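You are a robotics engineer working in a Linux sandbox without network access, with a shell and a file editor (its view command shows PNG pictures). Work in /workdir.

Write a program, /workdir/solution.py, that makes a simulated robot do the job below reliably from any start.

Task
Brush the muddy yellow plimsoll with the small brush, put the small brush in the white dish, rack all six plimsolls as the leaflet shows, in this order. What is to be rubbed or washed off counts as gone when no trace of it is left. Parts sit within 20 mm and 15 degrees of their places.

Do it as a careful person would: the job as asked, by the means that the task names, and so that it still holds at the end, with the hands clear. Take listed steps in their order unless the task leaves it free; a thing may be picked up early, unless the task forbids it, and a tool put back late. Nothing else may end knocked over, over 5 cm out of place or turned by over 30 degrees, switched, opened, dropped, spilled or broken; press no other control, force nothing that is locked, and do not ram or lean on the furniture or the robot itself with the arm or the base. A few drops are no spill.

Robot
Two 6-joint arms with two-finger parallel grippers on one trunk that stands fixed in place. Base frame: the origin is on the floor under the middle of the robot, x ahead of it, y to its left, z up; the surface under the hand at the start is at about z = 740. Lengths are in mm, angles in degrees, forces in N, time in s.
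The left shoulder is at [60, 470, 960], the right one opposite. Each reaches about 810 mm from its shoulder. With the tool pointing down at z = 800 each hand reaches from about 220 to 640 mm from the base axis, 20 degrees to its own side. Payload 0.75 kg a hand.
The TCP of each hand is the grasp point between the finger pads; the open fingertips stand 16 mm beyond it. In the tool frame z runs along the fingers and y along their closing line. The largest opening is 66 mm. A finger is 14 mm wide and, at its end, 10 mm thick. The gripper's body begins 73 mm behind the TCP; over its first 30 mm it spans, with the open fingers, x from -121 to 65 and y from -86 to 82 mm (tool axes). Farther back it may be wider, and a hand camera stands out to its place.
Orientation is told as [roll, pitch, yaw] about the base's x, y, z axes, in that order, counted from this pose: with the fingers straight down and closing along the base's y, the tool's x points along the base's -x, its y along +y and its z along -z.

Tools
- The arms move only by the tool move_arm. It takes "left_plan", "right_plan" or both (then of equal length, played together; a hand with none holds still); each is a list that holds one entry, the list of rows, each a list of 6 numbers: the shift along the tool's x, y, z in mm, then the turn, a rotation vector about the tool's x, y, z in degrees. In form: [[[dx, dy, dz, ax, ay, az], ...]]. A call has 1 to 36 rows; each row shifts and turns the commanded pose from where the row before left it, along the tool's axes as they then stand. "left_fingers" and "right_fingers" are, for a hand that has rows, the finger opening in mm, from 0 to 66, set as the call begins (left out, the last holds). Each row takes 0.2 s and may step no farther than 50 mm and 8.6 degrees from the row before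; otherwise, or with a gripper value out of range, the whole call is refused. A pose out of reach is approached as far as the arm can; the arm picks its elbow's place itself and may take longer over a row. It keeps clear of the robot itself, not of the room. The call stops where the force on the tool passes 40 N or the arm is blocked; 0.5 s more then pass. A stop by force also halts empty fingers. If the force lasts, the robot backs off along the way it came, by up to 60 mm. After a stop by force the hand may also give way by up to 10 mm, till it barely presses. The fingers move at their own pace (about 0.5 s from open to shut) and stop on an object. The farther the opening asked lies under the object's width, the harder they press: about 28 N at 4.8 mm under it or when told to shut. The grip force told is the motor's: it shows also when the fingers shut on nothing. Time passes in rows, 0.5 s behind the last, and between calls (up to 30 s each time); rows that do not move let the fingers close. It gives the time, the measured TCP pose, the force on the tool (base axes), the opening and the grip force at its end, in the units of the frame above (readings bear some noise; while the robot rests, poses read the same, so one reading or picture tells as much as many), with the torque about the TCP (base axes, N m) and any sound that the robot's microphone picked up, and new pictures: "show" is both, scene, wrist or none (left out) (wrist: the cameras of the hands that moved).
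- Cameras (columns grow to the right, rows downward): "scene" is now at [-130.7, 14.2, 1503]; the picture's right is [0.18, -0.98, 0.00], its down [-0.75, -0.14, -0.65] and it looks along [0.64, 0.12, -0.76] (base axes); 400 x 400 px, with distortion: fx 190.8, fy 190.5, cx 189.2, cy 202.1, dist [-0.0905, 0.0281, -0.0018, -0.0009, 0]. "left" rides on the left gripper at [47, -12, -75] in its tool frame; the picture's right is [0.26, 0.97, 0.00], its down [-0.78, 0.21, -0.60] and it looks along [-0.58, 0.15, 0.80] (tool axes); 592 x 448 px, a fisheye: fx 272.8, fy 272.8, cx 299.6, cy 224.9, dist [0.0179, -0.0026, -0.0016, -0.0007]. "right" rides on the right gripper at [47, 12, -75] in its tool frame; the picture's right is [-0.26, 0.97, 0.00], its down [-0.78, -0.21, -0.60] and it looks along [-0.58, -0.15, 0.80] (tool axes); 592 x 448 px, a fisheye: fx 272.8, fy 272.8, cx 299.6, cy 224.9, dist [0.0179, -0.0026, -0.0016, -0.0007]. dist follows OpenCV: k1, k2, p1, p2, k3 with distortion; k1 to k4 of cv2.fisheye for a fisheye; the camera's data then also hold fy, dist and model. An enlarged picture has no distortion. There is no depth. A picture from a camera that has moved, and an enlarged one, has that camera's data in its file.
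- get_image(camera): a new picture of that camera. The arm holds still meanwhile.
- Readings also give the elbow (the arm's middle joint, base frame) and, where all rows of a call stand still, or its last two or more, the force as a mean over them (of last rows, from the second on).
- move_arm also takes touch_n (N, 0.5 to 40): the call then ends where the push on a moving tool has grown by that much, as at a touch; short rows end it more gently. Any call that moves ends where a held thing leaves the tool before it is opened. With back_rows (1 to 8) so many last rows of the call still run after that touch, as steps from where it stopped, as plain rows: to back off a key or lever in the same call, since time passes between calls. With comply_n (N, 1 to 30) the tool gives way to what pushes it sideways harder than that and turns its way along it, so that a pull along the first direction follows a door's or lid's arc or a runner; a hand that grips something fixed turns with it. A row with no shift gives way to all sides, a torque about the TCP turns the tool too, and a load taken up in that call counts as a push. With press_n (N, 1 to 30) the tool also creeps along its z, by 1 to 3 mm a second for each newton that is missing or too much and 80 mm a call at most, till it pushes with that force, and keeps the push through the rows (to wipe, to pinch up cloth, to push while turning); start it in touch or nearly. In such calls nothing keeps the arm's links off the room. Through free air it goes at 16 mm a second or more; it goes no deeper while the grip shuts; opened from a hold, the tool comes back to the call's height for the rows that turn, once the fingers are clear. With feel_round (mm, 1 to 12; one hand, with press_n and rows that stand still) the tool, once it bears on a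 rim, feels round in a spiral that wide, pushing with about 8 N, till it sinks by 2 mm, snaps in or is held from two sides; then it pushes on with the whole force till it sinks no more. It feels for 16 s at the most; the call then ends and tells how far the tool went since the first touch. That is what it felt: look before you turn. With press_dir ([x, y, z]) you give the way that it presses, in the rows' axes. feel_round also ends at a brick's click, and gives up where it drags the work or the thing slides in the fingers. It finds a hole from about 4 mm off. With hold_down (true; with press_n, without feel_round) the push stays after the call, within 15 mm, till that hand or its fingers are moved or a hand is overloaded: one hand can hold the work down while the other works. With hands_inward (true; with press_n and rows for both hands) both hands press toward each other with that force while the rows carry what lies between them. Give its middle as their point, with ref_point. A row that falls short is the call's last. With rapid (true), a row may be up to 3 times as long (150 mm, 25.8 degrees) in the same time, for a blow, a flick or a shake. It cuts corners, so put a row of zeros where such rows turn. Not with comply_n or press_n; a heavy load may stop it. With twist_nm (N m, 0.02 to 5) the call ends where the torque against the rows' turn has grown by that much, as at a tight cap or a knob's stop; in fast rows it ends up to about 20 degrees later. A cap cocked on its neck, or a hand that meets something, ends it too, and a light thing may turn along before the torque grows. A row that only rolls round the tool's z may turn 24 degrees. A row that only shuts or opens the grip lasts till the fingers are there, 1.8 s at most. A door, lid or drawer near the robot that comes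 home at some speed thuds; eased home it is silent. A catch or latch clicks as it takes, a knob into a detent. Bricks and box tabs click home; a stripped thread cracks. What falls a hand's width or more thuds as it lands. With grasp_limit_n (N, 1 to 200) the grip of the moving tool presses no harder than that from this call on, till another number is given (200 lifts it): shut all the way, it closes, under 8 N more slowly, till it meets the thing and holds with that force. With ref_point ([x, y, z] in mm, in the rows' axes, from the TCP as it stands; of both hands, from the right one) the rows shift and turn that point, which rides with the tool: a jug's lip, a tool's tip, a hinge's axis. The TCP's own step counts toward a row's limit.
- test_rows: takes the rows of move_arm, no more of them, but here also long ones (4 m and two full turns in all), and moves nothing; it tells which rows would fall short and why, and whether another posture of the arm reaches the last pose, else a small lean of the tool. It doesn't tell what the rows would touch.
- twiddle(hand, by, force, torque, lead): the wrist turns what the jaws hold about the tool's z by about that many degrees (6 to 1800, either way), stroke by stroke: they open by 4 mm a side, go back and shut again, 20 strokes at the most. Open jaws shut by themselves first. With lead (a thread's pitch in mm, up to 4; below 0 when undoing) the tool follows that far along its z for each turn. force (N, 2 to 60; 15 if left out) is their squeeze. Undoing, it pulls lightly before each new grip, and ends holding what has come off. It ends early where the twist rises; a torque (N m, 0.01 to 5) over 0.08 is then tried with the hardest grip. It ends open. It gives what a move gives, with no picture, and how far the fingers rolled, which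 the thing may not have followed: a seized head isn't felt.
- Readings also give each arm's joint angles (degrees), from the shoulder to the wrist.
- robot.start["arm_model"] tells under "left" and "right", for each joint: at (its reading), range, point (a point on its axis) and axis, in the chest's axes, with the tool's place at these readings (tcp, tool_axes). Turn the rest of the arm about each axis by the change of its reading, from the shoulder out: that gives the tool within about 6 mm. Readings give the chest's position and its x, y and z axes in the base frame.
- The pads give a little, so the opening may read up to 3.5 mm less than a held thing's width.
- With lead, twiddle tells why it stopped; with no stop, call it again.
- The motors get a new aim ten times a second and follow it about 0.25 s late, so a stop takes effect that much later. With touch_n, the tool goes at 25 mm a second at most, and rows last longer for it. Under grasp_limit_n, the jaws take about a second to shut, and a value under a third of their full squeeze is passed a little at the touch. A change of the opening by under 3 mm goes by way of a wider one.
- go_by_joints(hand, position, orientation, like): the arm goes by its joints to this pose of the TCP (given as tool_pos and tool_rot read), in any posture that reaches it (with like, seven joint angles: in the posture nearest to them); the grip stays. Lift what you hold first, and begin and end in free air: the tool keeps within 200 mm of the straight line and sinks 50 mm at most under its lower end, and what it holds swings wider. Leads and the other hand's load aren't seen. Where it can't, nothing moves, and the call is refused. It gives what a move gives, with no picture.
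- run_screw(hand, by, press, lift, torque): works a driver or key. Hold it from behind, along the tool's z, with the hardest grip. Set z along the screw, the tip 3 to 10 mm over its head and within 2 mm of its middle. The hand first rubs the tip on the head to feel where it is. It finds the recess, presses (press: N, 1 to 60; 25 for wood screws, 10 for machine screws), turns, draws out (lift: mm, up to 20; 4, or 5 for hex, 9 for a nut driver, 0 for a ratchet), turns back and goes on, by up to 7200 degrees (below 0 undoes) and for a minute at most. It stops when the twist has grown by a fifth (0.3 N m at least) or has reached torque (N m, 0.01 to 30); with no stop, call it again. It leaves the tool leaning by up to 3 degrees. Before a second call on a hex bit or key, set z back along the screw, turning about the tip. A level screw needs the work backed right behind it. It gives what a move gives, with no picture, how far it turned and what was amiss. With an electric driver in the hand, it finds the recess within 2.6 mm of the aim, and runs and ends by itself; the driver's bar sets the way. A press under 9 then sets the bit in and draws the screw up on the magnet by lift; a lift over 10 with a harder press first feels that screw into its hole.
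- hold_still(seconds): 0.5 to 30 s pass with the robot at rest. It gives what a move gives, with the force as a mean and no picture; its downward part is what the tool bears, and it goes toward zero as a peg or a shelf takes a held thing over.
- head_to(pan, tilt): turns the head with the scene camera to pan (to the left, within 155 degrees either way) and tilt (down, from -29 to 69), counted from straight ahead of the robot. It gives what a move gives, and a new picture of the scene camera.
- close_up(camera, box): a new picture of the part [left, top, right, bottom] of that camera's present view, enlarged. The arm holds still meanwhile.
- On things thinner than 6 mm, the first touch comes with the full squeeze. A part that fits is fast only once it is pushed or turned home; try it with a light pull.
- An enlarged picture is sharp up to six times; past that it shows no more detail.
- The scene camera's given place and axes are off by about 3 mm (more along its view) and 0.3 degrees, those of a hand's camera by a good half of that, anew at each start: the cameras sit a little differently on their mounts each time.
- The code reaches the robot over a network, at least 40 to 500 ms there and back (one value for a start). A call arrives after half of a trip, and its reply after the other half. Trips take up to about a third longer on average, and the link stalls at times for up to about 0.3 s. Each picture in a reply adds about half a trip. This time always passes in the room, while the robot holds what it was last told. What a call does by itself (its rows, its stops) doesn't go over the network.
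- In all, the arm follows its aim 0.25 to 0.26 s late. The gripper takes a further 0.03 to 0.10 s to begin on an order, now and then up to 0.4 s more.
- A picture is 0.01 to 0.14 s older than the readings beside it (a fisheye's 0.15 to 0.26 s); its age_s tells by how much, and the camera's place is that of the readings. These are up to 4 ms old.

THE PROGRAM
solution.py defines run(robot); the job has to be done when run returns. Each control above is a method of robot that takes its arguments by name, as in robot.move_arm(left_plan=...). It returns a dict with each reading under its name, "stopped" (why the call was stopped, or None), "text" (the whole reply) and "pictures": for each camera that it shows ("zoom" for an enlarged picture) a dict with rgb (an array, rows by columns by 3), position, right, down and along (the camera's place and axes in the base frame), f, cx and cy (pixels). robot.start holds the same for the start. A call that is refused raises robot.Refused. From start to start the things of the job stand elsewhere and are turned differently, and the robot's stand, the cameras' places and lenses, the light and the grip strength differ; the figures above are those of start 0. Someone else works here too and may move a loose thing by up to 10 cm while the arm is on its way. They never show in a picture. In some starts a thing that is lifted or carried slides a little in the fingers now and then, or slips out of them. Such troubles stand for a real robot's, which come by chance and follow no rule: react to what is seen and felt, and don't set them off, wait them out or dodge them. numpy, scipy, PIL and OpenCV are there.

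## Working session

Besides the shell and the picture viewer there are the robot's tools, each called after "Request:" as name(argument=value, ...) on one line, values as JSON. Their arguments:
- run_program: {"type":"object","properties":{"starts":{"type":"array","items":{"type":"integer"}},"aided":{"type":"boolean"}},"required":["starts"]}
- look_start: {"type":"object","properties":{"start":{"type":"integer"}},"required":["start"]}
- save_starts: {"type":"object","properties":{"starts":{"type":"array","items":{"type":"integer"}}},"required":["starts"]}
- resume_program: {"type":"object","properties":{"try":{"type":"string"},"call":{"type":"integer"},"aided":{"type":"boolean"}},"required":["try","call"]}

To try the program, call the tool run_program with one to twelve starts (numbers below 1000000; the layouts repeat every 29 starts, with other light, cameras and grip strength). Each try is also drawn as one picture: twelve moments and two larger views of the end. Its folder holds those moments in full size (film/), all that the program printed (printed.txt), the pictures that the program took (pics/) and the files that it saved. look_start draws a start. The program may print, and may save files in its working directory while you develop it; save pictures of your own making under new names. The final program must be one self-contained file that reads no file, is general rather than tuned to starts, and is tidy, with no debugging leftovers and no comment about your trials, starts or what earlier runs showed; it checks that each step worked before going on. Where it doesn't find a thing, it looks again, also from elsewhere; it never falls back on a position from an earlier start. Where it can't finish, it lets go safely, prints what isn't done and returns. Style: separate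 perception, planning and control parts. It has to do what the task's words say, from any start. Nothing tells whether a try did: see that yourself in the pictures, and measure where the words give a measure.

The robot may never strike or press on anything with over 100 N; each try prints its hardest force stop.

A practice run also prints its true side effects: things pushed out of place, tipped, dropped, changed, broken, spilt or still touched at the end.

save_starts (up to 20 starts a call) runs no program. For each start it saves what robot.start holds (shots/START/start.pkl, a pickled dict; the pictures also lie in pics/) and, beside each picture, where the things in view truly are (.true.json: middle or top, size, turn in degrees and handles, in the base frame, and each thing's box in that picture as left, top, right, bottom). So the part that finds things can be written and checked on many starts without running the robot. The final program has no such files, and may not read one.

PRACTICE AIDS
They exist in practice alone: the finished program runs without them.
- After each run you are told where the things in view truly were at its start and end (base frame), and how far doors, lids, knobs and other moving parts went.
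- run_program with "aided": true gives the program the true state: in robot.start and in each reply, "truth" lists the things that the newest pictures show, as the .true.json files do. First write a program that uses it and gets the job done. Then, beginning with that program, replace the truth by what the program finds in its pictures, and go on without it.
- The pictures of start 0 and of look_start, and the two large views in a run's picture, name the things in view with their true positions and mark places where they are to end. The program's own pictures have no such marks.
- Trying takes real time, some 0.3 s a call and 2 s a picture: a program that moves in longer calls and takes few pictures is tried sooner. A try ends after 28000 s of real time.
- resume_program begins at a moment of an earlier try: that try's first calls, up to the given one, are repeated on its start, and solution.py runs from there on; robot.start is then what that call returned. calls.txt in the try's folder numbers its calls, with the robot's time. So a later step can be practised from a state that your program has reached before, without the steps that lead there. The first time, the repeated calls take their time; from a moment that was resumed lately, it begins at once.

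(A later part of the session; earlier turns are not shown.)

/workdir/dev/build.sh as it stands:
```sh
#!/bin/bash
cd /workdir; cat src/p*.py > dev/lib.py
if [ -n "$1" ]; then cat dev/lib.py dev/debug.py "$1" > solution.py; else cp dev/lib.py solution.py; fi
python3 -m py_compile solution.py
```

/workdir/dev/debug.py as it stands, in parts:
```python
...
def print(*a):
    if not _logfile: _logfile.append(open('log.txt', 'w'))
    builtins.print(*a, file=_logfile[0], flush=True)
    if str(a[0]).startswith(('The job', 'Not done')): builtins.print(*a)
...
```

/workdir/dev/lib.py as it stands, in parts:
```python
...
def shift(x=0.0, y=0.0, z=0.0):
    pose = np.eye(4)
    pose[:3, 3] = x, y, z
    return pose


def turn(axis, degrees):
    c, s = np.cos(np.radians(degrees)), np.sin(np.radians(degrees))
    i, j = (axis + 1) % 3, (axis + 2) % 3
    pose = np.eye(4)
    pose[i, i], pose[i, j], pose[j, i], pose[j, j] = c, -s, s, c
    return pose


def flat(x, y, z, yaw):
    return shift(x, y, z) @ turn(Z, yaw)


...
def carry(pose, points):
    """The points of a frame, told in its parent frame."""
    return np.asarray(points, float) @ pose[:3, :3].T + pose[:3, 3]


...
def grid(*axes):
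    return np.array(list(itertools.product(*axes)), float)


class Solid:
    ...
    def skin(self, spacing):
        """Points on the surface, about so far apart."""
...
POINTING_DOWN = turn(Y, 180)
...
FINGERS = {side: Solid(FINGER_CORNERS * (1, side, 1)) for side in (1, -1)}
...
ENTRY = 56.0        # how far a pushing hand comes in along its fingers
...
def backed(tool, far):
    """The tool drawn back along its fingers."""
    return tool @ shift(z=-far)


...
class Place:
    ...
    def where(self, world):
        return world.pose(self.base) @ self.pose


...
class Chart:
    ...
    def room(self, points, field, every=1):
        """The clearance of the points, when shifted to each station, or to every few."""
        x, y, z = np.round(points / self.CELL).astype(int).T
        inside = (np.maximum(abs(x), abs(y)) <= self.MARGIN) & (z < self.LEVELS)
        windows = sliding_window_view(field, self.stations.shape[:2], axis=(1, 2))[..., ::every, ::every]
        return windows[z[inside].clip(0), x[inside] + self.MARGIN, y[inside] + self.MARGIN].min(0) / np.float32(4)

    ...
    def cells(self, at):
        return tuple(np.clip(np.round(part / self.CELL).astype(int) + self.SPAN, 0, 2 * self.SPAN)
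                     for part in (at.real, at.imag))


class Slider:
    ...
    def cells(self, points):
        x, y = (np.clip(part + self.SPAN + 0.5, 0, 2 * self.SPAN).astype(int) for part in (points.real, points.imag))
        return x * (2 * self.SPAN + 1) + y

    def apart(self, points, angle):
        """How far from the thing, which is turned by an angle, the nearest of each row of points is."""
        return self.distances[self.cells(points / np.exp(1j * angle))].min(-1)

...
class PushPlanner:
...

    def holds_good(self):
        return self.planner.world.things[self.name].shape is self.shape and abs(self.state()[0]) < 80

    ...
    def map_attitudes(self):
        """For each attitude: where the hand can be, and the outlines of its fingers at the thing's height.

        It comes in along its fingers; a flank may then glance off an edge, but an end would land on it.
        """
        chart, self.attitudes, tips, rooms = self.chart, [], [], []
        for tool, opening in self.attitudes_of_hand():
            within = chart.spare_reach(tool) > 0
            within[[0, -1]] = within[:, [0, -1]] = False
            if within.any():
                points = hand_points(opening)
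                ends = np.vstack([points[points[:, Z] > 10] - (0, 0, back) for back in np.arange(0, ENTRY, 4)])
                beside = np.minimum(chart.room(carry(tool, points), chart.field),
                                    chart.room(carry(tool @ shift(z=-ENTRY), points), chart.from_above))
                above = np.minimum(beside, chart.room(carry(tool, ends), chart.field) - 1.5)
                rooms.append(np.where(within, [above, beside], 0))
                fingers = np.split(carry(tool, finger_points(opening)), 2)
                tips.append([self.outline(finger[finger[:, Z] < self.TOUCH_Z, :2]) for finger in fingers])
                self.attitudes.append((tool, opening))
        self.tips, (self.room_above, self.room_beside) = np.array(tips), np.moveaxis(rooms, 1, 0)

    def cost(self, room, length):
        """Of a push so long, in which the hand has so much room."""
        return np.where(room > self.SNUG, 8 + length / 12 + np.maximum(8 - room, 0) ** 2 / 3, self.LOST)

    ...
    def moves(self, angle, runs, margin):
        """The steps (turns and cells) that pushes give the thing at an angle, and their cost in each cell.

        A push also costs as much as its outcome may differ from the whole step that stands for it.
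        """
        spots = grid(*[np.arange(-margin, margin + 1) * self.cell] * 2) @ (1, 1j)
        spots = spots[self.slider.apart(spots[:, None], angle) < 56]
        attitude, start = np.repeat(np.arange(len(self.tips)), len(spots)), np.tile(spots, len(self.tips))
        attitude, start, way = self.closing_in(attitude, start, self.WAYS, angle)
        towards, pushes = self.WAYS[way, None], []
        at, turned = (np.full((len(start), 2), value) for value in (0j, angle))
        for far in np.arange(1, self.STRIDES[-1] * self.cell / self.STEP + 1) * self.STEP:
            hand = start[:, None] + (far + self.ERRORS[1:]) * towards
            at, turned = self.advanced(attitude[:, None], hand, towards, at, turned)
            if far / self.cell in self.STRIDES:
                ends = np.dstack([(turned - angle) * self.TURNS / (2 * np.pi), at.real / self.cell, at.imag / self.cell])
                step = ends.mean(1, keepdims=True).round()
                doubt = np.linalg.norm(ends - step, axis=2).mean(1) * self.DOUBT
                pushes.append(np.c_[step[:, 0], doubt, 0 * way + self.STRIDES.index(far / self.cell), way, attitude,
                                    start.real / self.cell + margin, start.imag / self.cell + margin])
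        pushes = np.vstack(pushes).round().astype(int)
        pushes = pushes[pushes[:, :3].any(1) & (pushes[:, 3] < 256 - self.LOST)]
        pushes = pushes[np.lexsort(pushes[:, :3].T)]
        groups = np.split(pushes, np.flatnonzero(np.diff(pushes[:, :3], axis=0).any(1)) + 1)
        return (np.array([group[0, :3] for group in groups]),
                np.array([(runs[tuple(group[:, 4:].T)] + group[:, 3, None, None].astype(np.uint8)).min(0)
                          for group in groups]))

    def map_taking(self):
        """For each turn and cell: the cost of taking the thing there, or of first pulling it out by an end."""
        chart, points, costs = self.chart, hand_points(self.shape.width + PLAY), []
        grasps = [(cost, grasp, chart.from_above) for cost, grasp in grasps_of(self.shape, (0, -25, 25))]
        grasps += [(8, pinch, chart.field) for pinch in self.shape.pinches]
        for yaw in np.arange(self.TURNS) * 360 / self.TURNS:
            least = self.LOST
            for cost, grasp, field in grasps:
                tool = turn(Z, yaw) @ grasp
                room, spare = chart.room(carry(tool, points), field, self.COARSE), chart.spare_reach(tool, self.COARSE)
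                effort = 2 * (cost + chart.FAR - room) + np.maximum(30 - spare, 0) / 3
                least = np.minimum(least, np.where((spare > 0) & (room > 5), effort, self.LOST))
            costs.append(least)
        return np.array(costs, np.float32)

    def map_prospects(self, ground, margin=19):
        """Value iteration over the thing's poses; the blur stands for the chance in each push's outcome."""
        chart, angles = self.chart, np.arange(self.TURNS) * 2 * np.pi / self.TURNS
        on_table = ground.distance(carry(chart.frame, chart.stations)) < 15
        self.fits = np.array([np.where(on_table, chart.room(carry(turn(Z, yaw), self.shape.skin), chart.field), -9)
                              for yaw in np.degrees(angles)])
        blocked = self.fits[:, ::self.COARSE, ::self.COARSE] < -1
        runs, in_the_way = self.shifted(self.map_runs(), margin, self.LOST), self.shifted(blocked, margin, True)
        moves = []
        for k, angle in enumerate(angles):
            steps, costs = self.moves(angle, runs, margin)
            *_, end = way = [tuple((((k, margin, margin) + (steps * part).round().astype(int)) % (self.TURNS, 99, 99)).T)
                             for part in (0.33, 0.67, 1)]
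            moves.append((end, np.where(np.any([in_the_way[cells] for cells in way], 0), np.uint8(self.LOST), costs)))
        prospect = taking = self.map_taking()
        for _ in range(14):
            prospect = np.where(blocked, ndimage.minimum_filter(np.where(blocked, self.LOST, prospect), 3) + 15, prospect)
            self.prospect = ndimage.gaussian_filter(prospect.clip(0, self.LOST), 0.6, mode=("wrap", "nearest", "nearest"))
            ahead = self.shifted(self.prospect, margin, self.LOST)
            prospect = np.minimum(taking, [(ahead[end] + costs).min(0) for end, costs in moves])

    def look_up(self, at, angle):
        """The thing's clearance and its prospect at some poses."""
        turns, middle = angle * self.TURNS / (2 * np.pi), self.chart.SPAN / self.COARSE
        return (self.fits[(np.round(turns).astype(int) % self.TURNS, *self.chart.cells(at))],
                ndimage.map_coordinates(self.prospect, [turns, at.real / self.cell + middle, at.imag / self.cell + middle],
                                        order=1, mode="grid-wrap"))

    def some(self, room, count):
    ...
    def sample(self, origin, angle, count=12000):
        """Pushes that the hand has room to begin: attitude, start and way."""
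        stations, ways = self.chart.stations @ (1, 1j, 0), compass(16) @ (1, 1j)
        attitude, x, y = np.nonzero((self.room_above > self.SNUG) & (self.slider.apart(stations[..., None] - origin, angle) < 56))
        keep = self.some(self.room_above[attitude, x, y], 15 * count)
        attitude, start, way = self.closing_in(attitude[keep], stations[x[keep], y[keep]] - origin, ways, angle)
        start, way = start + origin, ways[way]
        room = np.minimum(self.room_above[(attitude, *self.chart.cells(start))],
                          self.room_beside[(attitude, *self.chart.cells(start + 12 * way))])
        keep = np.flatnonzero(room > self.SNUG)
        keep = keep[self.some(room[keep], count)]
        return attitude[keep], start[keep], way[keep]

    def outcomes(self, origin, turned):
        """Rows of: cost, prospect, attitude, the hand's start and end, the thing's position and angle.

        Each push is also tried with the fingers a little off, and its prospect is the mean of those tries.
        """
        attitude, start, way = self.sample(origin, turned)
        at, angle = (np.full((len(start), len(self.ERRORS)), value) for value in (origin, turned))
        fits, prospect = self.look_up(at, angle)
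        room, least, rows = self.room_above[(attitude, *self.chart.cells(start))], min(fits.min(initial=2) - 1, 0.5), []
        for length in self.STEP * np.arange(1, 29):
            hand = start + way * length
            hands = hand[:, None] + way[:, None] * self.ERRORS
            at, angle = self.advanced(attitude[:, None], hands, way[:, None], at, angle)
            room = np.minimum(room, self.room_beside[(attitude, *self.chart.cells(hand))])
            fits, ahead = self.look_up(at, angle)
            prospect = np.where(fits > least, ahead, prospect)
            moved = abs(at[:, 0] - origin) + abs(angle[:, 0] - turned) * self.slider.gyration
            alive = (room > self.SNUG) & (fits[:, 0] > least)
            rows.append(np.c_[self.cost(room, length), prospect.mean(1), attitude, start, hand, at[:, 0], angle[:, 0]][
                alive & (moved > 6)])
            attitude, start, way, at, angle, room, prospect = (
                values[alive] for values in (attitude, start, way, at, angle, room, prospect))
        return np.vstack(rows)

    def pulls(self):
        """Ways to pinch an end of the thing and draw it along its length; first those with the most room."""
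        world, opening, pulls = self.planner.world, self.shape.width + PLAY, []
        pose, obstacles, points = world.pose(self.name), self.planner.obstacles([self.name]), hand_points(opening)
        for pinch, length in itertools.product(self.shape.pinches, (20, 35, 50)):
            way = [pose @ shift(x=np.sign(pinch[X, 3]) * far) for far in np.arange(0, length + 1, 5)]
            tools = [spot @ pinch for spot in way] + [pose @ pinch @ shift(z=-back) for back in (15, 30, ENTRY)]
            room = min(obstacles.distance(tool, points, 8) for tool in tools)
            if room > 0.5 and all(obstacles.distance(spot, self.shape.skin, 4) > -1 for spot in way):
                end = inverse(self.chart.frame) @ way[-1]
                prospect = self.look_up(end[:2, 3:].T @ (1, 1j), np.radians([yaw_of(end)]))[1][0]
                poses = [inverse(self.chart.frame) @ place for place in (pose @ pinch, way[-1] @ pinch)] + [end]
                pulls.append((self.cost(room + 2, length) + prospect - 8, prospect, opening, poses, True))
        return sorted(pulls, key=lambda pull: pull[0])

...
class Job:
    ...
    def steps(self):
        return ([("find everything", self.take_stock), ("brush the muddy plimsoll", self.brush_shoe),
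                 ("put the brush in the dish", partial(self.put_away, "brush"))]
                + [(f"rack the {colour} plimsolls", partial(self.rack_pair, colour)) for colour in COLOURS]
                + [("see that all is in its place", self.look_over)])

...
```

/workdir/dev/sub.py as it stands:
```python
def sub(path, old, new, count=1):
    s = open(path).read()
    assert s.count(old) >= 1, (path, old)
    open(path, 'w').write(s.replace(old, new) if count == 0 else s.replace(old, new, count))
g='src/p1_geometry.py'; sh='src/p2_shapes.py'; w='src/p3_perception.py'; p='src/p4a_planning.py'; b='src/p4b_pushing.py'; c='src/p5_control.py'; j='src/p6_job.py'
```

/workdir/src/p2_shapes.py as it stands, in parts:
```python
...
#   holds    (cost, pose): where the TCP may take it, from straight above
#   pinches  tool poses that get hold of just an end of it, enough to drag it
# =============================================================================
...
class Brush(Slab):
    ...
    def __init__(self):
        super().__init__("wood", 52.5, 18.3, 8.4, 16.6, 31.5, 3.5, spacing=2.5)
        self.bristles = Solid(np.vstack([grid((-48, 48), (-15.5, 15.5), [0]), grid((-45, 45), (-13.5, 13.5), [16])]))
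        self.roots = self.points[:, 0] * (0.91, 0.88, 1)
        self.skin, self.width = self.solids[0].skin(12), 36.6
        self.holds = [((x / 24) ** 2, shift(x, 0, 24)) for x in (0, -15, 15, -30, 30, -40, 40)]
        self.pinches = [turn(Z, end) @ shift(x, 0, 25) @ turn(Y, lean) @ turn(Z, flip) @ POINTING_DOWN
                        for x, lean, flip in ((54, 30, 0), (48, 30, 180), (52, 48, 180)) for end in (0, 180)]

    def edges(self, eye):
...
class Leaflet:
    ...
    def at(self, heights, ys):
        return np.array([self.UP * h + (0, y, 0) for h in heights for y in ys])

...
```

```bash
cd /workdir; cp -r src bak/src_ctx12; cat > /tmp/e.py <<'EOF'
exec(open('dev/sub.py').read())
sub(sh, '''        self.pinches = [turn(Z, end) @ shift(x, 0, 25) @ turn(Y, lean) @ turn(Z, flip) @ POINTING_DOWN
                        for x, lean, flip in ((54, 30, 0), (48, 30, 180), (52, 48, 180)) for end in (0, 180)]
''', '''        self.pinches = [turn(Z, end) @ flat(x, 0, 25, askew) @ turn(Y, lean) @ turn(Z, flip) @ POINTING_DOWN
                        for x, lean, flip in ((54, 30, 0), (48, 30, 180), (52, 48, 180))
                        for end in (0, 180) for askew in (0, 10, -10)]
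''')
EOF
python3 /tmp/e.py; ./dev/build.sh dev/e0.py; cat dev/t36.py | head -60; (OMP_NUM_THREADS=1 timeout 550 python3 dev/t48.py m8 8 8 > /tmp/l8.txt 2>&1 &  OMP_NUM_THREADS=1 timeout 550 python3 dev/t48.py m3 8 3 > /tmp/l3.txt 2>&1; wait); cat /tmp/l8.txt /tmp/l3.txt
```

```text
# closed loop with noise
exec(open('/workdir/dev/harness.py').read())
import types
src=open('/workdir/dev/t10.py').read()
exec(src[src.index('def draw'):src.index('ims=[]')])
def execute(pp,p,rng,sd):
    w=pp.planner.world;fr=w.pose('rack')@pp.origin; back=inverse(fr); s,e=back@p.start,back@p.end
    k=[i for i,(t,o) in enumerate(pp.attitudes) if o==p.opening and abs(t[2,3]-s[2,3])<.1 and abs(t[:3,:3]-s[:3,:3]).max()<1e-3][0]
    a=s[0,3]+1j*s[1,3];bb=e[0,3]+1j*e[1,3];err=(rng.normal(size=2)@(1,1j))*sd
    way=np.array([(bb-a)/abs(bb-a)]);at,an=(np.array([x]) for x in pp.state())
    sl=Slider(pp.shape);sl.FRICTION=rng.uniform(0,.35);sl.gyration*=rng.uniform(.85,1.1);least=min(pp.look_up(at,an)[0][0],0)
    FEET=[(carry(back@w.pose('rack'),np.c_[compass(16)*13.5+(x,y),np.zeros(16)])[:,:2]@(1,1j)) for x in (-74,74) for y in (-255.3,255.3)]
    for h in np.linspace(a,bb,int(abs(bb-a)))+err:
        at0,an0=at,an
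        for f in (0,1): at,an=sl.yielded(pp.tips[k,f][None]+h,way,at,an)
        if pp.look_up(at,an)[0][0]<least+3:
            for it in range(12):
                for ob in FEET+[pp.tips[k,0]+h,pp.tips[k,1]+h]: at,an=sl.yielded(ob[None],(at-ob.mean())/abs(at-ob.mean()),at,an)
            if pp.look_up(at,an)[0][0]<least-3: at,an=at0,an0;break
    return fr@flat(at[0].real,at[0].imag,0,np.degrees(an[0]))
ims=[];rng=np.random.default_rng(int(sys.argv[2]))
for a in sys.argv[3:]:
    s=int(a.rstrip('ybm'))
    name={'y':'right yellow plimsoll','b':'right blue plimsoll','m':'left yellow plimsoll'}.get(a[-1],'brush')
    w,pl=make(s);pose0=w.pose(name);pp=None
    if 'n' in sys.argv[1]: [w.forget(n) for n in PLIMSOLLS if n!=name]
    for k in range(20):
        c=pl.taking(name,pl.options(name)).min()
        if c<5: break
        t0=time.time();pp=pp if pp and pp.holds_good() else PushPlanner(pl,name);t1=time.time();P=pp.plan()
        p=P and types.SimpleNamespace(hand=P.hand,opening=P.opening,start=P.start.where(w),end=P.end.where(w),outcome=P.outcome.where(w))
        print(f'  {a} {k} prospect {pp.look_up(*[np.array([x]) for x in pp.state()])[1][0]:.0f} -> {P and round(P.prospect)} times {t1-t0:.0f} {time.time()-t1:.0f}',end=' ',flush=True)
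        cl=None if P and P.prospect<50 else pl.clearing_leg(name)
        if cl: pp=None;print('    clear',cl[0],cl[1].hand,cl[1].place.where(w)[:2,3]);w.put(cl[0],SHAPES[cl[0]],cl[1].place.where(w),w.FOUND);continue
        im=draw(w,name,p,pose0);cv2.putText(im,f'{a} {k} '+(f'{p.hand} o{p.opening} z{(p.start[:3,2]).round(2)}' if p else ''),(3,14),0,.45,(0,0,0));ims.append(cv2.resize(im,None,fx=.55,fy=.55,interpolation=cv2.INTER_AREA))
        if not p: break
        ob=pl.obstacles([name]);Q=np.vstack([FINGERS[sd].skin(3)+(0,sd*p.opening/2,0) for sd in (1,-1)]+[BODY_SKIN])
        print(f"room down {min(ob.distance(raised(p.start,h),Q) for h in range(0,70,2)):.1f} along {min(ob.distance(blend(p.start,p.end,h),Q) for h in np.linspace(0,1,20)):.1f}",flush=True)
        w.put(name,SHAPES[name],p.outcome if P.pinch else execute(pp,p,rng,2.0),w.FOUND)
    print(a,'pushes',k,'taking',round(c,1),flush=True)
    save(sys.argv[1],tile(ims,7))
map time 43
8 0 pushes 5 taking 0.3 114>102 112>105 108>71 64>39 17>3P
8 1 pushes 5 taking 0.5 114>103 110>102 107>69 61>21 39>6P
8 2 pushes 6 taking 1.2 115>110 115>110 111>82 84>61 63>33 45>6P
8 3 pushes 5 taking 0.6 116>99 98>66 71>58 73>32 29>6P
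8 4 pushes 4 taking 0.9 107>97 102>91 96>84 80>5P
8 5 pushes 3 taking 0.9 111>102 100>90 84>5P
8 6 pushes 5 taking 1.2 119>105 114>108 110>69 64>44 52>7P
8 7 pushes 12 taking inf 115>110 112>103 112>69 79>79 81>81 83>82 80>68 88>60 94>79 81>80 94>121 180>190 205>None
map time 42
3 0 pushes 3 taking 1.0 105>68 64>34 28>5P
3 1 pushes 4 taking 0.6 106>69 70>39 48>23 21>5P
3 2 pushes 3 taking 1.2 104>67 75>37 35>7P
3 3 pushes 4 taking 0.9 104>70 72>41 43>25 24>4P
3 4 pushes 3 taking 1.2 104>67 65>36 32>6P
3 5 pushes 4 taking 0.5 102>66 68>37 34>16 16>4P
3 6 pushes 3 taking 1.2 107>69 71>41 33>6P
3 7 pushes 3 taking 1.2 105>67 70>35 31>6P
```

```bash
cd /workdir; cat > /tmp/e.py <<'EOF'
exec(open('dev/sub.py').read())
sub(sh, '''        self.pinches = [turn(Z, end) @ flat(x, 0, 25, askew) @ turn(Y, lean) @ turn(Z, flip) @ POINTING_DOWN
                        for x, lean, flip in ((54, 30, 0), (48, 30, 180), (52, 48, 180))
                        for end in (0, 180) for askew in (0, 10, -10)]
''', '''        self.pinches = [turn(Z, end) @ flat(x + out, 0, 25, askew) @ turn(Y, lean) @ turn(Z, flip) @ POINTING_DOWN
                        for x, lean, flip in ((54, 30, 0), (48, 30, 180), (52, 48, 180))
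                        for end, out, askew in grid((0, 180), (0, 5), (0, 10, -10))]
''')
EOF
python3 /tmp/e.py; ./dev/build.sh dev/e0.py; (OMP_NUM_THREADS=1 timeout 550 python3 dev/t48.py m8 8 8 > /tmp/l8.txt 2>&1 &  OMP_NUM_THREADS=1 timeout 550 python3 dev/t48.py m3 8 3 > /tmp/l3.txt 2>&1; wait); cat /tmp/l8.txt /tmp/l3.txt; ls -t dev/*.png | head -3; ls -t *.png m8* 2>/dev/null | head
```

```text
map time 44
8 0 pushes 1 taking 1.8 87>8P
8 1 pushes 1 taking 1.5 88>7P
8 2 pushes 2 taking 0.9 88>74 68>5P
8 3 pushes 5 taking 0.6 100>90 93>63 67>54 69>26 24>6P
8 4 pushes 1 taking 1.9 79>8P
8 5 pushes 1 taking 1.3 81>7P
8 6 pushes 2 taking 0.9 92>86 86>5P
8 7 pushes 1 taking 1.2 86>7P
map time 44
3 0 pushes 3 taking 1.0 99>62 59>30 25>5P
3 1 pushes 4 taking 0.6 100>62 64>35 42>20 19>5P
3 2 pushes 3 taking 1.2 98>62 68>32 31>7P
3 3 pushes 3 taking 1.7 98>64 65>35 36>8P
3 4 pushes 3 taking 1.2 98>61 59>32 29>6P
3 5 pushes 3 taking 1.2 97>61 62>33 31>7P
3 6 pushes 3 taking 1.2 101>63 65>36 30>6P
3 7 pushes 3 taking 1.2 99>62 63>29 27>6P
dev/m3.png
dev/m8.png
dev/m.png
```

```bash
cd /workdir; grep -n "pinches = \[" -A3 src/p2_shapes.py; cat > /tmp/pn.py <<'EOF'
exec(open('dev/lib.py').read())
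for x, lean, flip in ((54, 30, 0), (48, 30, 180), (52, 48, 180)):
    for out in (0,5):
        t=flat(x+out,0,25,0)@turn(Y,lean)@turn(Z,flip)@POINTING_DOWN
        P=carry(t,FINGERS[1].skin(1))
        Q=P[(P[:,2]>19)&(P[:,2]<29)]; R=P[P[:,2]<19]
        print(x,lean,flip,out,'min x at back',Q[:,0].min().round(1),'at bristles',R[:,0].min().round(1),'lowest',P[:,2].min().round(1))
EOF
python3 /tmp/pn.py; cat dev/e3.py; cat dev/debug.py
```

```text
166:        self.pinches = [turn(Z, end) @ flat(x + out, 0, 25, askew) @ turn(Y, lean) @ turn(Z, flip) @ POINTING_DOWN
167-                        for x, lean, flip in ((54, 30, 0), (48, 30, 180), (52, 48, 180))
168-                        for end, out, askew in grid((0, 180), (0, 5), (0, 10, -10))]
169-
54 30 0 0 min x at back 38.1 at bristles 37.3 lowest 9.1
54 30 0 5 min x at back 43.1 at bristles 42.3 lowest 9.1
48 30 180 0 min x at back 37.8 at bristles 36.5 lowest 6.1
48 30 180 5 min x at back 42.8 at bristles 41.5 lowest 6.1
52 48 180 0 min x at back 38.4 at bristles 37.4 lowest 6.9
52 48 180 5 min x at back 43.4 at bristles 42.4 lowest 6.9
def run(robot):
    job = Job(Spy(robot))
    job.persist(job.take_stock, 1) and job.persist(partial(job.make_room, "brush"), 3)

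# ---- development only
import pickle, time, builtins
_logfile = []
def print(*a):
    if not _logfile: _logfile.append(open('log.txt', 'w'))
    builtins.print(*a, file=_logfile[0], flush=True)
    if str(a[0]).startswith(('The job', 'Not done')): builtins.print(*a)
def overlay(world, view, scale=2, names=None):
    im = cv2.resize(view.rgb, None, fx=scale, fy=scale)
    m = cv2.resize(view.covered, None, fx=scale, fy=scale) > 0.5
    im[m] = im[m] * 0.7 + np.array([0, 0, 60])
    for name in names or world.things:
        local = world.seen_from(view, [name], world.values)[0]
        for tint, p, o, a in world.things[name].shape.edges(inverse(local)[:3, 3]):
            q = carry(local, p)
            for uv in view.pixels(q[unit(q)[:, 2] > 0.2]):
                cv2.circle(im, tuple(np.clip(np.round((uv + .5) * scale - .5), -999, 9999).astype(int)), 1, (0, 255, 0), -1)
    return im

np.set_printoptions(precision=1, suppress=True, linewidth=200)
class Spy:
    """Wraps the robot: logs calls."""
    def __init__(self, robot):
        self.robot, self.start, self.Refused, self.log, self.truth = robot, robot.start, robot.Refused, [], {}
    def __getattr__(self, name):
        def call(**k):
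            r = getattr(self.robot, name)(**k)
            self.n = len(self.log) + 1
            self.log.append((name, k, r))
            for t in r.get('truth', []) or []:
                if 'centre' in t: self.truth[t['name'].replace('muddy', 'left')] = t
            if name == 'move_arm':
                h = 'left' if 'left_plan' in k else 'right'
                print(f"  #{self.n} t{r['t']:.0f} {h} rows {len(k[h+'_plan'][0])} pos {r[h+'_tool_pos']} F {r[h+'_ft_force']} w {r[h+'_gripper_width']} g {r[h+'_grasp_force']}", r['stopped'] or '', *[l for l in r['text'].splitlines() if 'sound' in l or 'reach' in l])
            return r
        return call
def dump(world, view, tag):
    state = dict(values=world.values, spread=world.spread, slots=world.slots, things={n: (t.anchor, t.hand) for n, t in world.things.items()},
                 lies={n: TIPPED[n].index(t.shape) for n, t in world.things.items() if isinstance(t.shape, Tipped)},
                 stances={h: s.__dict__ for h, s in world.stances.items()})
    if view is not None:
        state['view'] = {k: v for k, v in view.__dict__.items() if k not in ('tints', 'rgb', 'covered', 'stances')}
        state['view_stances'] = {h: s.__dict__ for h, s in view.stances.items()}
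        state['rgb'] = cv2.imencode('.jpg', view.rgb, [cv2.IMWRITE_JPEG_QUALITY, 97])[1]
        state['covered'] = cv2.imencode('.png', view.covered.astype(np.uint8))[1]
    pickle.dump(state, open(tag + '.pkl', 'wb'))
_obs = World.observe
_count = [0]
def _observe(self, view, *a, **k):
    fit = _obs(self, view, *a, **k)
    _count[0] += 1
    print(f"  obs {_count[0]} {view.camera}", ' '.join(f"{''.join(w[0] for w in n.split()) if ' ' in n else n}:{a}/{b}" for n, (a, b) in fit.counts.items() if b > 10),
          *[f"grip {step_between(t.anchor, self.grip(n))}" for n, t in self.things.items() if t.hand])
    cv2.imwrite(f'obs{_count[0]:03d}.jpg', overlay(self, view, 1)[:, :, ::-1])
    dump(self, view, f'obs{_count[0]:03d}')
    return fit
World.observe = _observe
_follow = Motion.follow
def _fo(self, hand, path, *a, **k):
    _follow(self, hand, path, *a, **k)
    s = self.world.stances[hand]; arm = self.arms[hand]
    with np.printoptions(precision=2):
        print('     miss', (tool_at(hand, s.joints) - tool_at(hand, path[-1]))[:3, 3].round(1), 'q', s.joints.round(), 'run', arm.run.round(1), 'lag', arm.aimed - s.joints)
Motion.follow = _fo
LAGS = []
_learn = Arm.learn
def _le(self, stance):
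    LAGS.append((self.hand, stance.joints, self.run.copy(), self.aimed - stance.joints, self.opening)); pickle.dump(LAGS, open('lags.pkl', 'wb'))
    _learn(self, stance)
Arm.learn = _le
def rectify(world, view, name, scale=8):
    """The toe of a shoe seen from straight above."""
    shape = world.things[name].shape
    P = shape.surface(8, 14, 200, 200)[0].reshape(-1, 3)
    from scipy.interpolate import griddata
    xs, ys = np.meshgrid(np.arange(20, 78, 1 / scale), np.arange(29, -29, -1 / scale))
    z = griddata(P[::7, :2], P[::7, 2], (xs, ys), fill_value=12)
    return sample(view.rgb, view.pixels(carry(world.seen_from(view, [name], world.values)[0], np.stack([xs, ys, z], -1))))

def short(n): return ''.join(w[0] for w in n.split()) if ' ' in n else n
def desc(p): return f"({p[0,3]:.0f},{p[1,3]:.0f},{p[2,3]-740:.0f} y{yaw_of(p):.0f} t{tilt_of(p):.0f})"
def wrap(cls, name, before=None, after=None):
    orig = getattr(cls, name)
    def f(self, *a, **k):
        t0 = time.process_time()
        if before: before(self, *a, **k)
        r = orig(self, *a, **k)
        if after: after(self, r, time.process_time() - t0, *a, **k)
        return r
    setattr(cls, name, f)
wrap(Planner, 'next_leg', after=lambda s, l, t, n, g: print(f"LEG {short(n)} from {desc(s.world.pose(n))} {l.hand} cost {l.cost:.1f} final {l.final} to {desc(l.place.where(s.world))} grasp x {l.grasp[0,3]:.0f} axis {l.grasp[:3,2]} [{t:.0f}s]" if l.hand else "LEG none"))
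def _pl(s, p, t):
    w = s.planner.world
    print("PUSH", p and f"{p.hand} {'PINCH' if p.pinch else 'open'} {p.opening} {p.start.where(w)[:3,3]} -> {p.end.where(w)[:3,3]} axis {p.start.where(w)[:3,2].round(2)} from {desc(w.pose(s.name))} expect {desc(p.outcome.where(w))} prospect {p.prospect:.0f} [{t:.0f}s]")
wrap(PushPlanner, 'plan', after=_pl)
wrap(Handling, 'push', after=lambda s, r, t, n, p: print("PUSHED to", n in s.world.things and desc(s.world.pose(n))))
wrap(Handling, 'place', after=lambda s, r, t, h, n, p: print("PLACED", short(n), step_between(p.where(s.world), s.world.pose(n))))
wrap(Job, 'take_stock', after=lambda s, r, t: print("STOCK", *[short(n) + desc(s.world.pose(n)) for n in s.world.things]))
_toes = []
def _mud(s, r, t, v, n):
    print(f"MUD {r:.2f} {short(n)} {v.camera} at {desc(s.pose(n))}")
    _toes.append(rectify(s, v, n)); cv2.imwrite('toe.png', np.hstack(_toes)[:, :, ::-1])
wrap(World, 'mud', after=_mud)
def _srch(s, r, t, v, n, *a):
    _count[1] += 1
    print(f"  search {_count[1]} {v.camera} {short(n)}", desc(s.pose(n)) if r else 'none', f'[{t:.1f}s]')
    if not r: dump(s, v, f'srch{_count[1]:03d}')
_count.append(0)
wrap(World, 'search', after=_srch)
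wrap(World, 'search_near', after=lambda s, r, t, v, n, l: print(f"NEAR obs{_count[0]} {short(n)} least {l:.2f} {r} {desc(s.pose(n))} [{t:.1f}s]"))
_run = run
def run(robot):
    t0 = time.process_time()
    _run(Spy(robot))
    print('CPU', time.process_time() - t0)
wrap(Planner, 'brushing_stop', after=lambda s, r, t, n: print("STOP", r and desc(r.where(s.world)), f'[{t:.0f}s]'))
wrap(Handling, 'scrub', before=lambda s, h, p, d: print(f"SCRUB {h} depth {d} bearing {yaw_of(p.pose):.0f} contact {p.contact} hold {inverse(s.world.grip('brush'))[0,3]:.0f}"))
wrap(Planner, 'handover', after=lambda s, r, t, n: print(f"HANDOVER {short(n)} lie {s.world.things[n].shape.lie[2,1:3]} from {desc(s.world.pose(n))} {r[0].hand} cost {r[0].cost:.1f} at {desc(r[0].place.where(s.world))} first x {r[0].grasp[0,3]:.0f} axis {r[0].grasp[:3,2]} second x {r[1][0,3]:.0f} axis {r[1][:3,2]} [{t:.0f}s]" if r else f"HANDOVER none [{t:.0f}s]"))
def _tia(s, r, t, vs, n, shape, pose, spread):
    pose, fit = r
    if fit.share(n) > .55: print('  search cand', getattr(shape, 'lie', np.eye(4))[2, 1:3].round(1), f'{s.likeness(vs, shape, pose[None])[0]:.2f}', desc(pose), fit.counts[n], f'{fit.share(n):.2f}', s.vacant(n, shape, pose, 9), 'free' if spread is World.FALLEN else 'level')
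wrap(World, 'try_in_all', after=_tia)
def _sf0(s, vs, n):
    _count[1] += 1
    for k, v in enumerate(vs): dump(s, v, f'fall{_count[1]:03d}_{k}')
def _sf(s, r, t, vs, n):
    print(f"FALLEN {_count[1]} {short(n)}", (desc(s.pose(n)), getattr(s.things[n].shape, 'lie', np.eye(4))[2, 1:3]) if n in s.things else 'none', f'[{t:.1f}s]')
    cv2.imwrite(f'fall{_count[1]:03d}.jpg', np.hstack([overlay(s, v, 1) for v in vs])[:, :, ::-1])
wrap(World, 'search_fallen', before=_sf0, after=_sf)
```

```bash
cd /workdir; cat > /tmp/e.py <<'EOF'
exec(open('dev/sub.py').read())
sub(sh, '''        self.pinches = [turn(Z, end) @ flat(x + out, 0, 25, askew) @ turn(Y, lean) @ turn(Z, flip) @ POINTING_DOWN
                        for x, lean, flip in ((54, 30, 0), (48, 30, 180), (52, 48, 180))
                        for end, out, askew in grid((0, 180), (0, 5), (0, 10, -10))]
''', '''        self.pinches = [(1.5 * out + abs(askew) / 5,
                         turn(Z, end) @ flat(x + out, 0, 25, askew) @ turn(Y, lean) @ turn(Z, flip) @ POINTING_DOWN)
                        for x, lean, flip in ((54, 30, 0), (48, 30, 180), (52, 48, 180))
                        for end, out, askew in grid((0, 180), (0, 4.5), (0, 10, -10))]
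''')
sub(sh, "#   pinches  tool poses that get hold of just an end of it, enough to drag it", "#   pinches  (cost, tool pose): holds on just an end of it, enough to drag it")
sub(b, "grasps += [(8, pinch, chart.field) for pinch in self.shape.pinches]", "grasps += [(8 + cost, pinch, chart.field) for cost, pinch in self.shape.pinches]")
sub(b, '''        for pinch, length in itertools.product(self.shape.pinches, (20, 35, 50)):
''', '''        for (cost, pinch), length in itertools.product(self.shape.pinches, (20, 35, 50)):
''')
sub(b, "[pose @ pinch @ shift(z=-back) for back in (15, 30, ENTRY)]", "[backed(pose @ pinch, far) for far in (15, 30, ENTRY)]")
sub(b, "pulls.append((self.cost(room + 2, length) + prospect - 8, prospect, opening, poses, True))", "pulls.append((self.cost(room + 2, length) + cost + prospect - 8, prospect, opening, poses, True))")
sub(b, "chart.room(carry(tool @ shift(z=-ENTRY), points), chart.from_above))", "chart.room(carry(backed(tool, ENTRY), points), chart.from_above))")
sub(b, '''                ends = np.dstack([(turned - angle) * self.TURNS / (2 * np.pi), at.real / self.cell, at.imag / self.cell])
''', '''                ends = np.dstack([self.turns(turned - angle), at.real / self.cell, at.imag / self.cell])
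''')
sub(b, '''    def holds_good(self):
''', '''    def turns(self, angle):
        """An angle in the map's steps."""
        return angle * self.TURNS / (2 * np.pi)

    def holds_good(self):
''')
sub(b, '''        turns, middle = angle * self.TURNS / (2 * np.pi), self.chart.SPAN / self.COARSE
        return (self.fits[(np.round(turns).astype(int) % self.TURNS, *self.chart.cells(at))],
                ndimage.map_coordinates(self.prospect, [turns, at.real / self.cell + middle, at.imag / self.cell + middle],
                                        order=1, mode="grid-wrap"))
''', '''        turns, cell = self.turns(angle), at / self.cell + self.chart.SPAN / self.COARSE * (1 + 1j)
        return (self.fits[(np.round(turns).astype(int) % self.TURNS, *self.chart.cells(at))],
                ndimage.map_coordinates(self.prospect, [turns, cell.real, cell.imag], order=1, mode="grid-wrap"))
''')
sub(b, '''            *_, end = way = [tuple((((k, margin, margin) + (steps * part).round().astype(int)) % (self.TURNS, 99, 99)).T)
                             for part in (0.33, 0.67, 1)]
            moves.append((end, np.where(np.any([in_the_way[cells] for cells in way], 0), np.uint8(self.LOST), costs)))
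''', '''            way = [(steps * part).round().astype(int).T for part in (0.33, 0.67, 1)]
            way = [((k + turns) % self.TURNS, margin + x, margin + y) for turns, x, y in way]
            barred = np.any([in_the_way[cells] for cells in way], 0)
            moves.append((way[-1], np.where(barred, np.uint8(self.LOST), costs)))
''')
sub(b, '''            prospect = np.where(blocked, ndimage.minimum_filter(np.where(blocked, self.LOST, prospect), 3) + 15, prospect)
            self.prospect = ndimage.gaussian_filter(prospect.clip(0, self.LOST), 0.6, mode=("wrap", "nearest", "nearest"))
''', '''            beside = ndimage.minimum_filter(np.where(blocked, self.LOST, prospect), 3) + 15
            prospect = np.where(blocked, beside, prospect).clip(0, self.LOST)
            self.prospect = ndimage.gaussian_filter(prospect, 0.6, mode=("wrap", "nearest", "nearest"))
''')
sub(b, '''        attitude, x, y = np.nonzero((self.room_above > self.SNUG) & (self.slider.apart(stations[..., None] - origin, angle) < 56))
''', '''        near = self.slider.apart(stations[..., None] - origin, angle) < 56
        attitude, x, y = np.nonzero((self.room_above > self.SNUG) & near)
''')
sub(b, '''        room, least, rows = self.room_above[(attitude, *self.chart.cells(start))], min(fits.min(initial=2) - 1, 0.5), []
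''', '''        room, least = self.room_above[(attitude, *self.chart.cells(start))], min(fits.min(initial=2) - 1, 0.5)
        rows = []
''')
EOF
python3 /tmp/e.py; ./dev/build.sh dev/e0.py; awk 'length>120{print FILENAME": "FNR": "length}' src/p*.py; (OMP_NUM_THREADS=1 timeout 550 python3 dev/t48.py m8 8 8 > /tmp/l8.txt 2>&1 &  OMP_NUM_THREADS=1 timeout 550 python3 dev/t48.py m3 6 3 > /tmp/l3.txt 2>&1; wait); cat /tmp/l8.txt /tmp/l3.txt
```

```text
src/p3_perception.py: 525: 121
map time 88
8 0 pushes 1 taking 1.8 99>8P
8 1 pushes 2 taking 0.9 100>86 83>5P
8 2 pushes 2 taking 0.9 99>87 81>5P
8 3 pushes 5 taking 0.6 109>96 98>67 73>61 75>34 32>6P
8 4 pushes 1 taking 1.9 91>9P
8 5 pushes 1 taking 1.3 93>7P
8 6 pushes 2 taking 0.9 103>98 98>5P
8 7 pushes 2 taking 0.9 98>86 90>5P
map time 89
3 0 pushes 3 taking 1.0 107>70 67>37 30>5P
3 1 pushes 4 taking 0.6 108>71 73>43 51>26 24>5P
3 2 pushes 3 taking 1.2 107>70 77>41 38>7P
3 3 pushes 3 taking 1.7 106>73 74>44 46>8P
3 4 pushes 3 taking 1.2 107>70 67>40 35>6P
3 5 pushes 3 taking 1.2 105>69 70>40 38>7P
```

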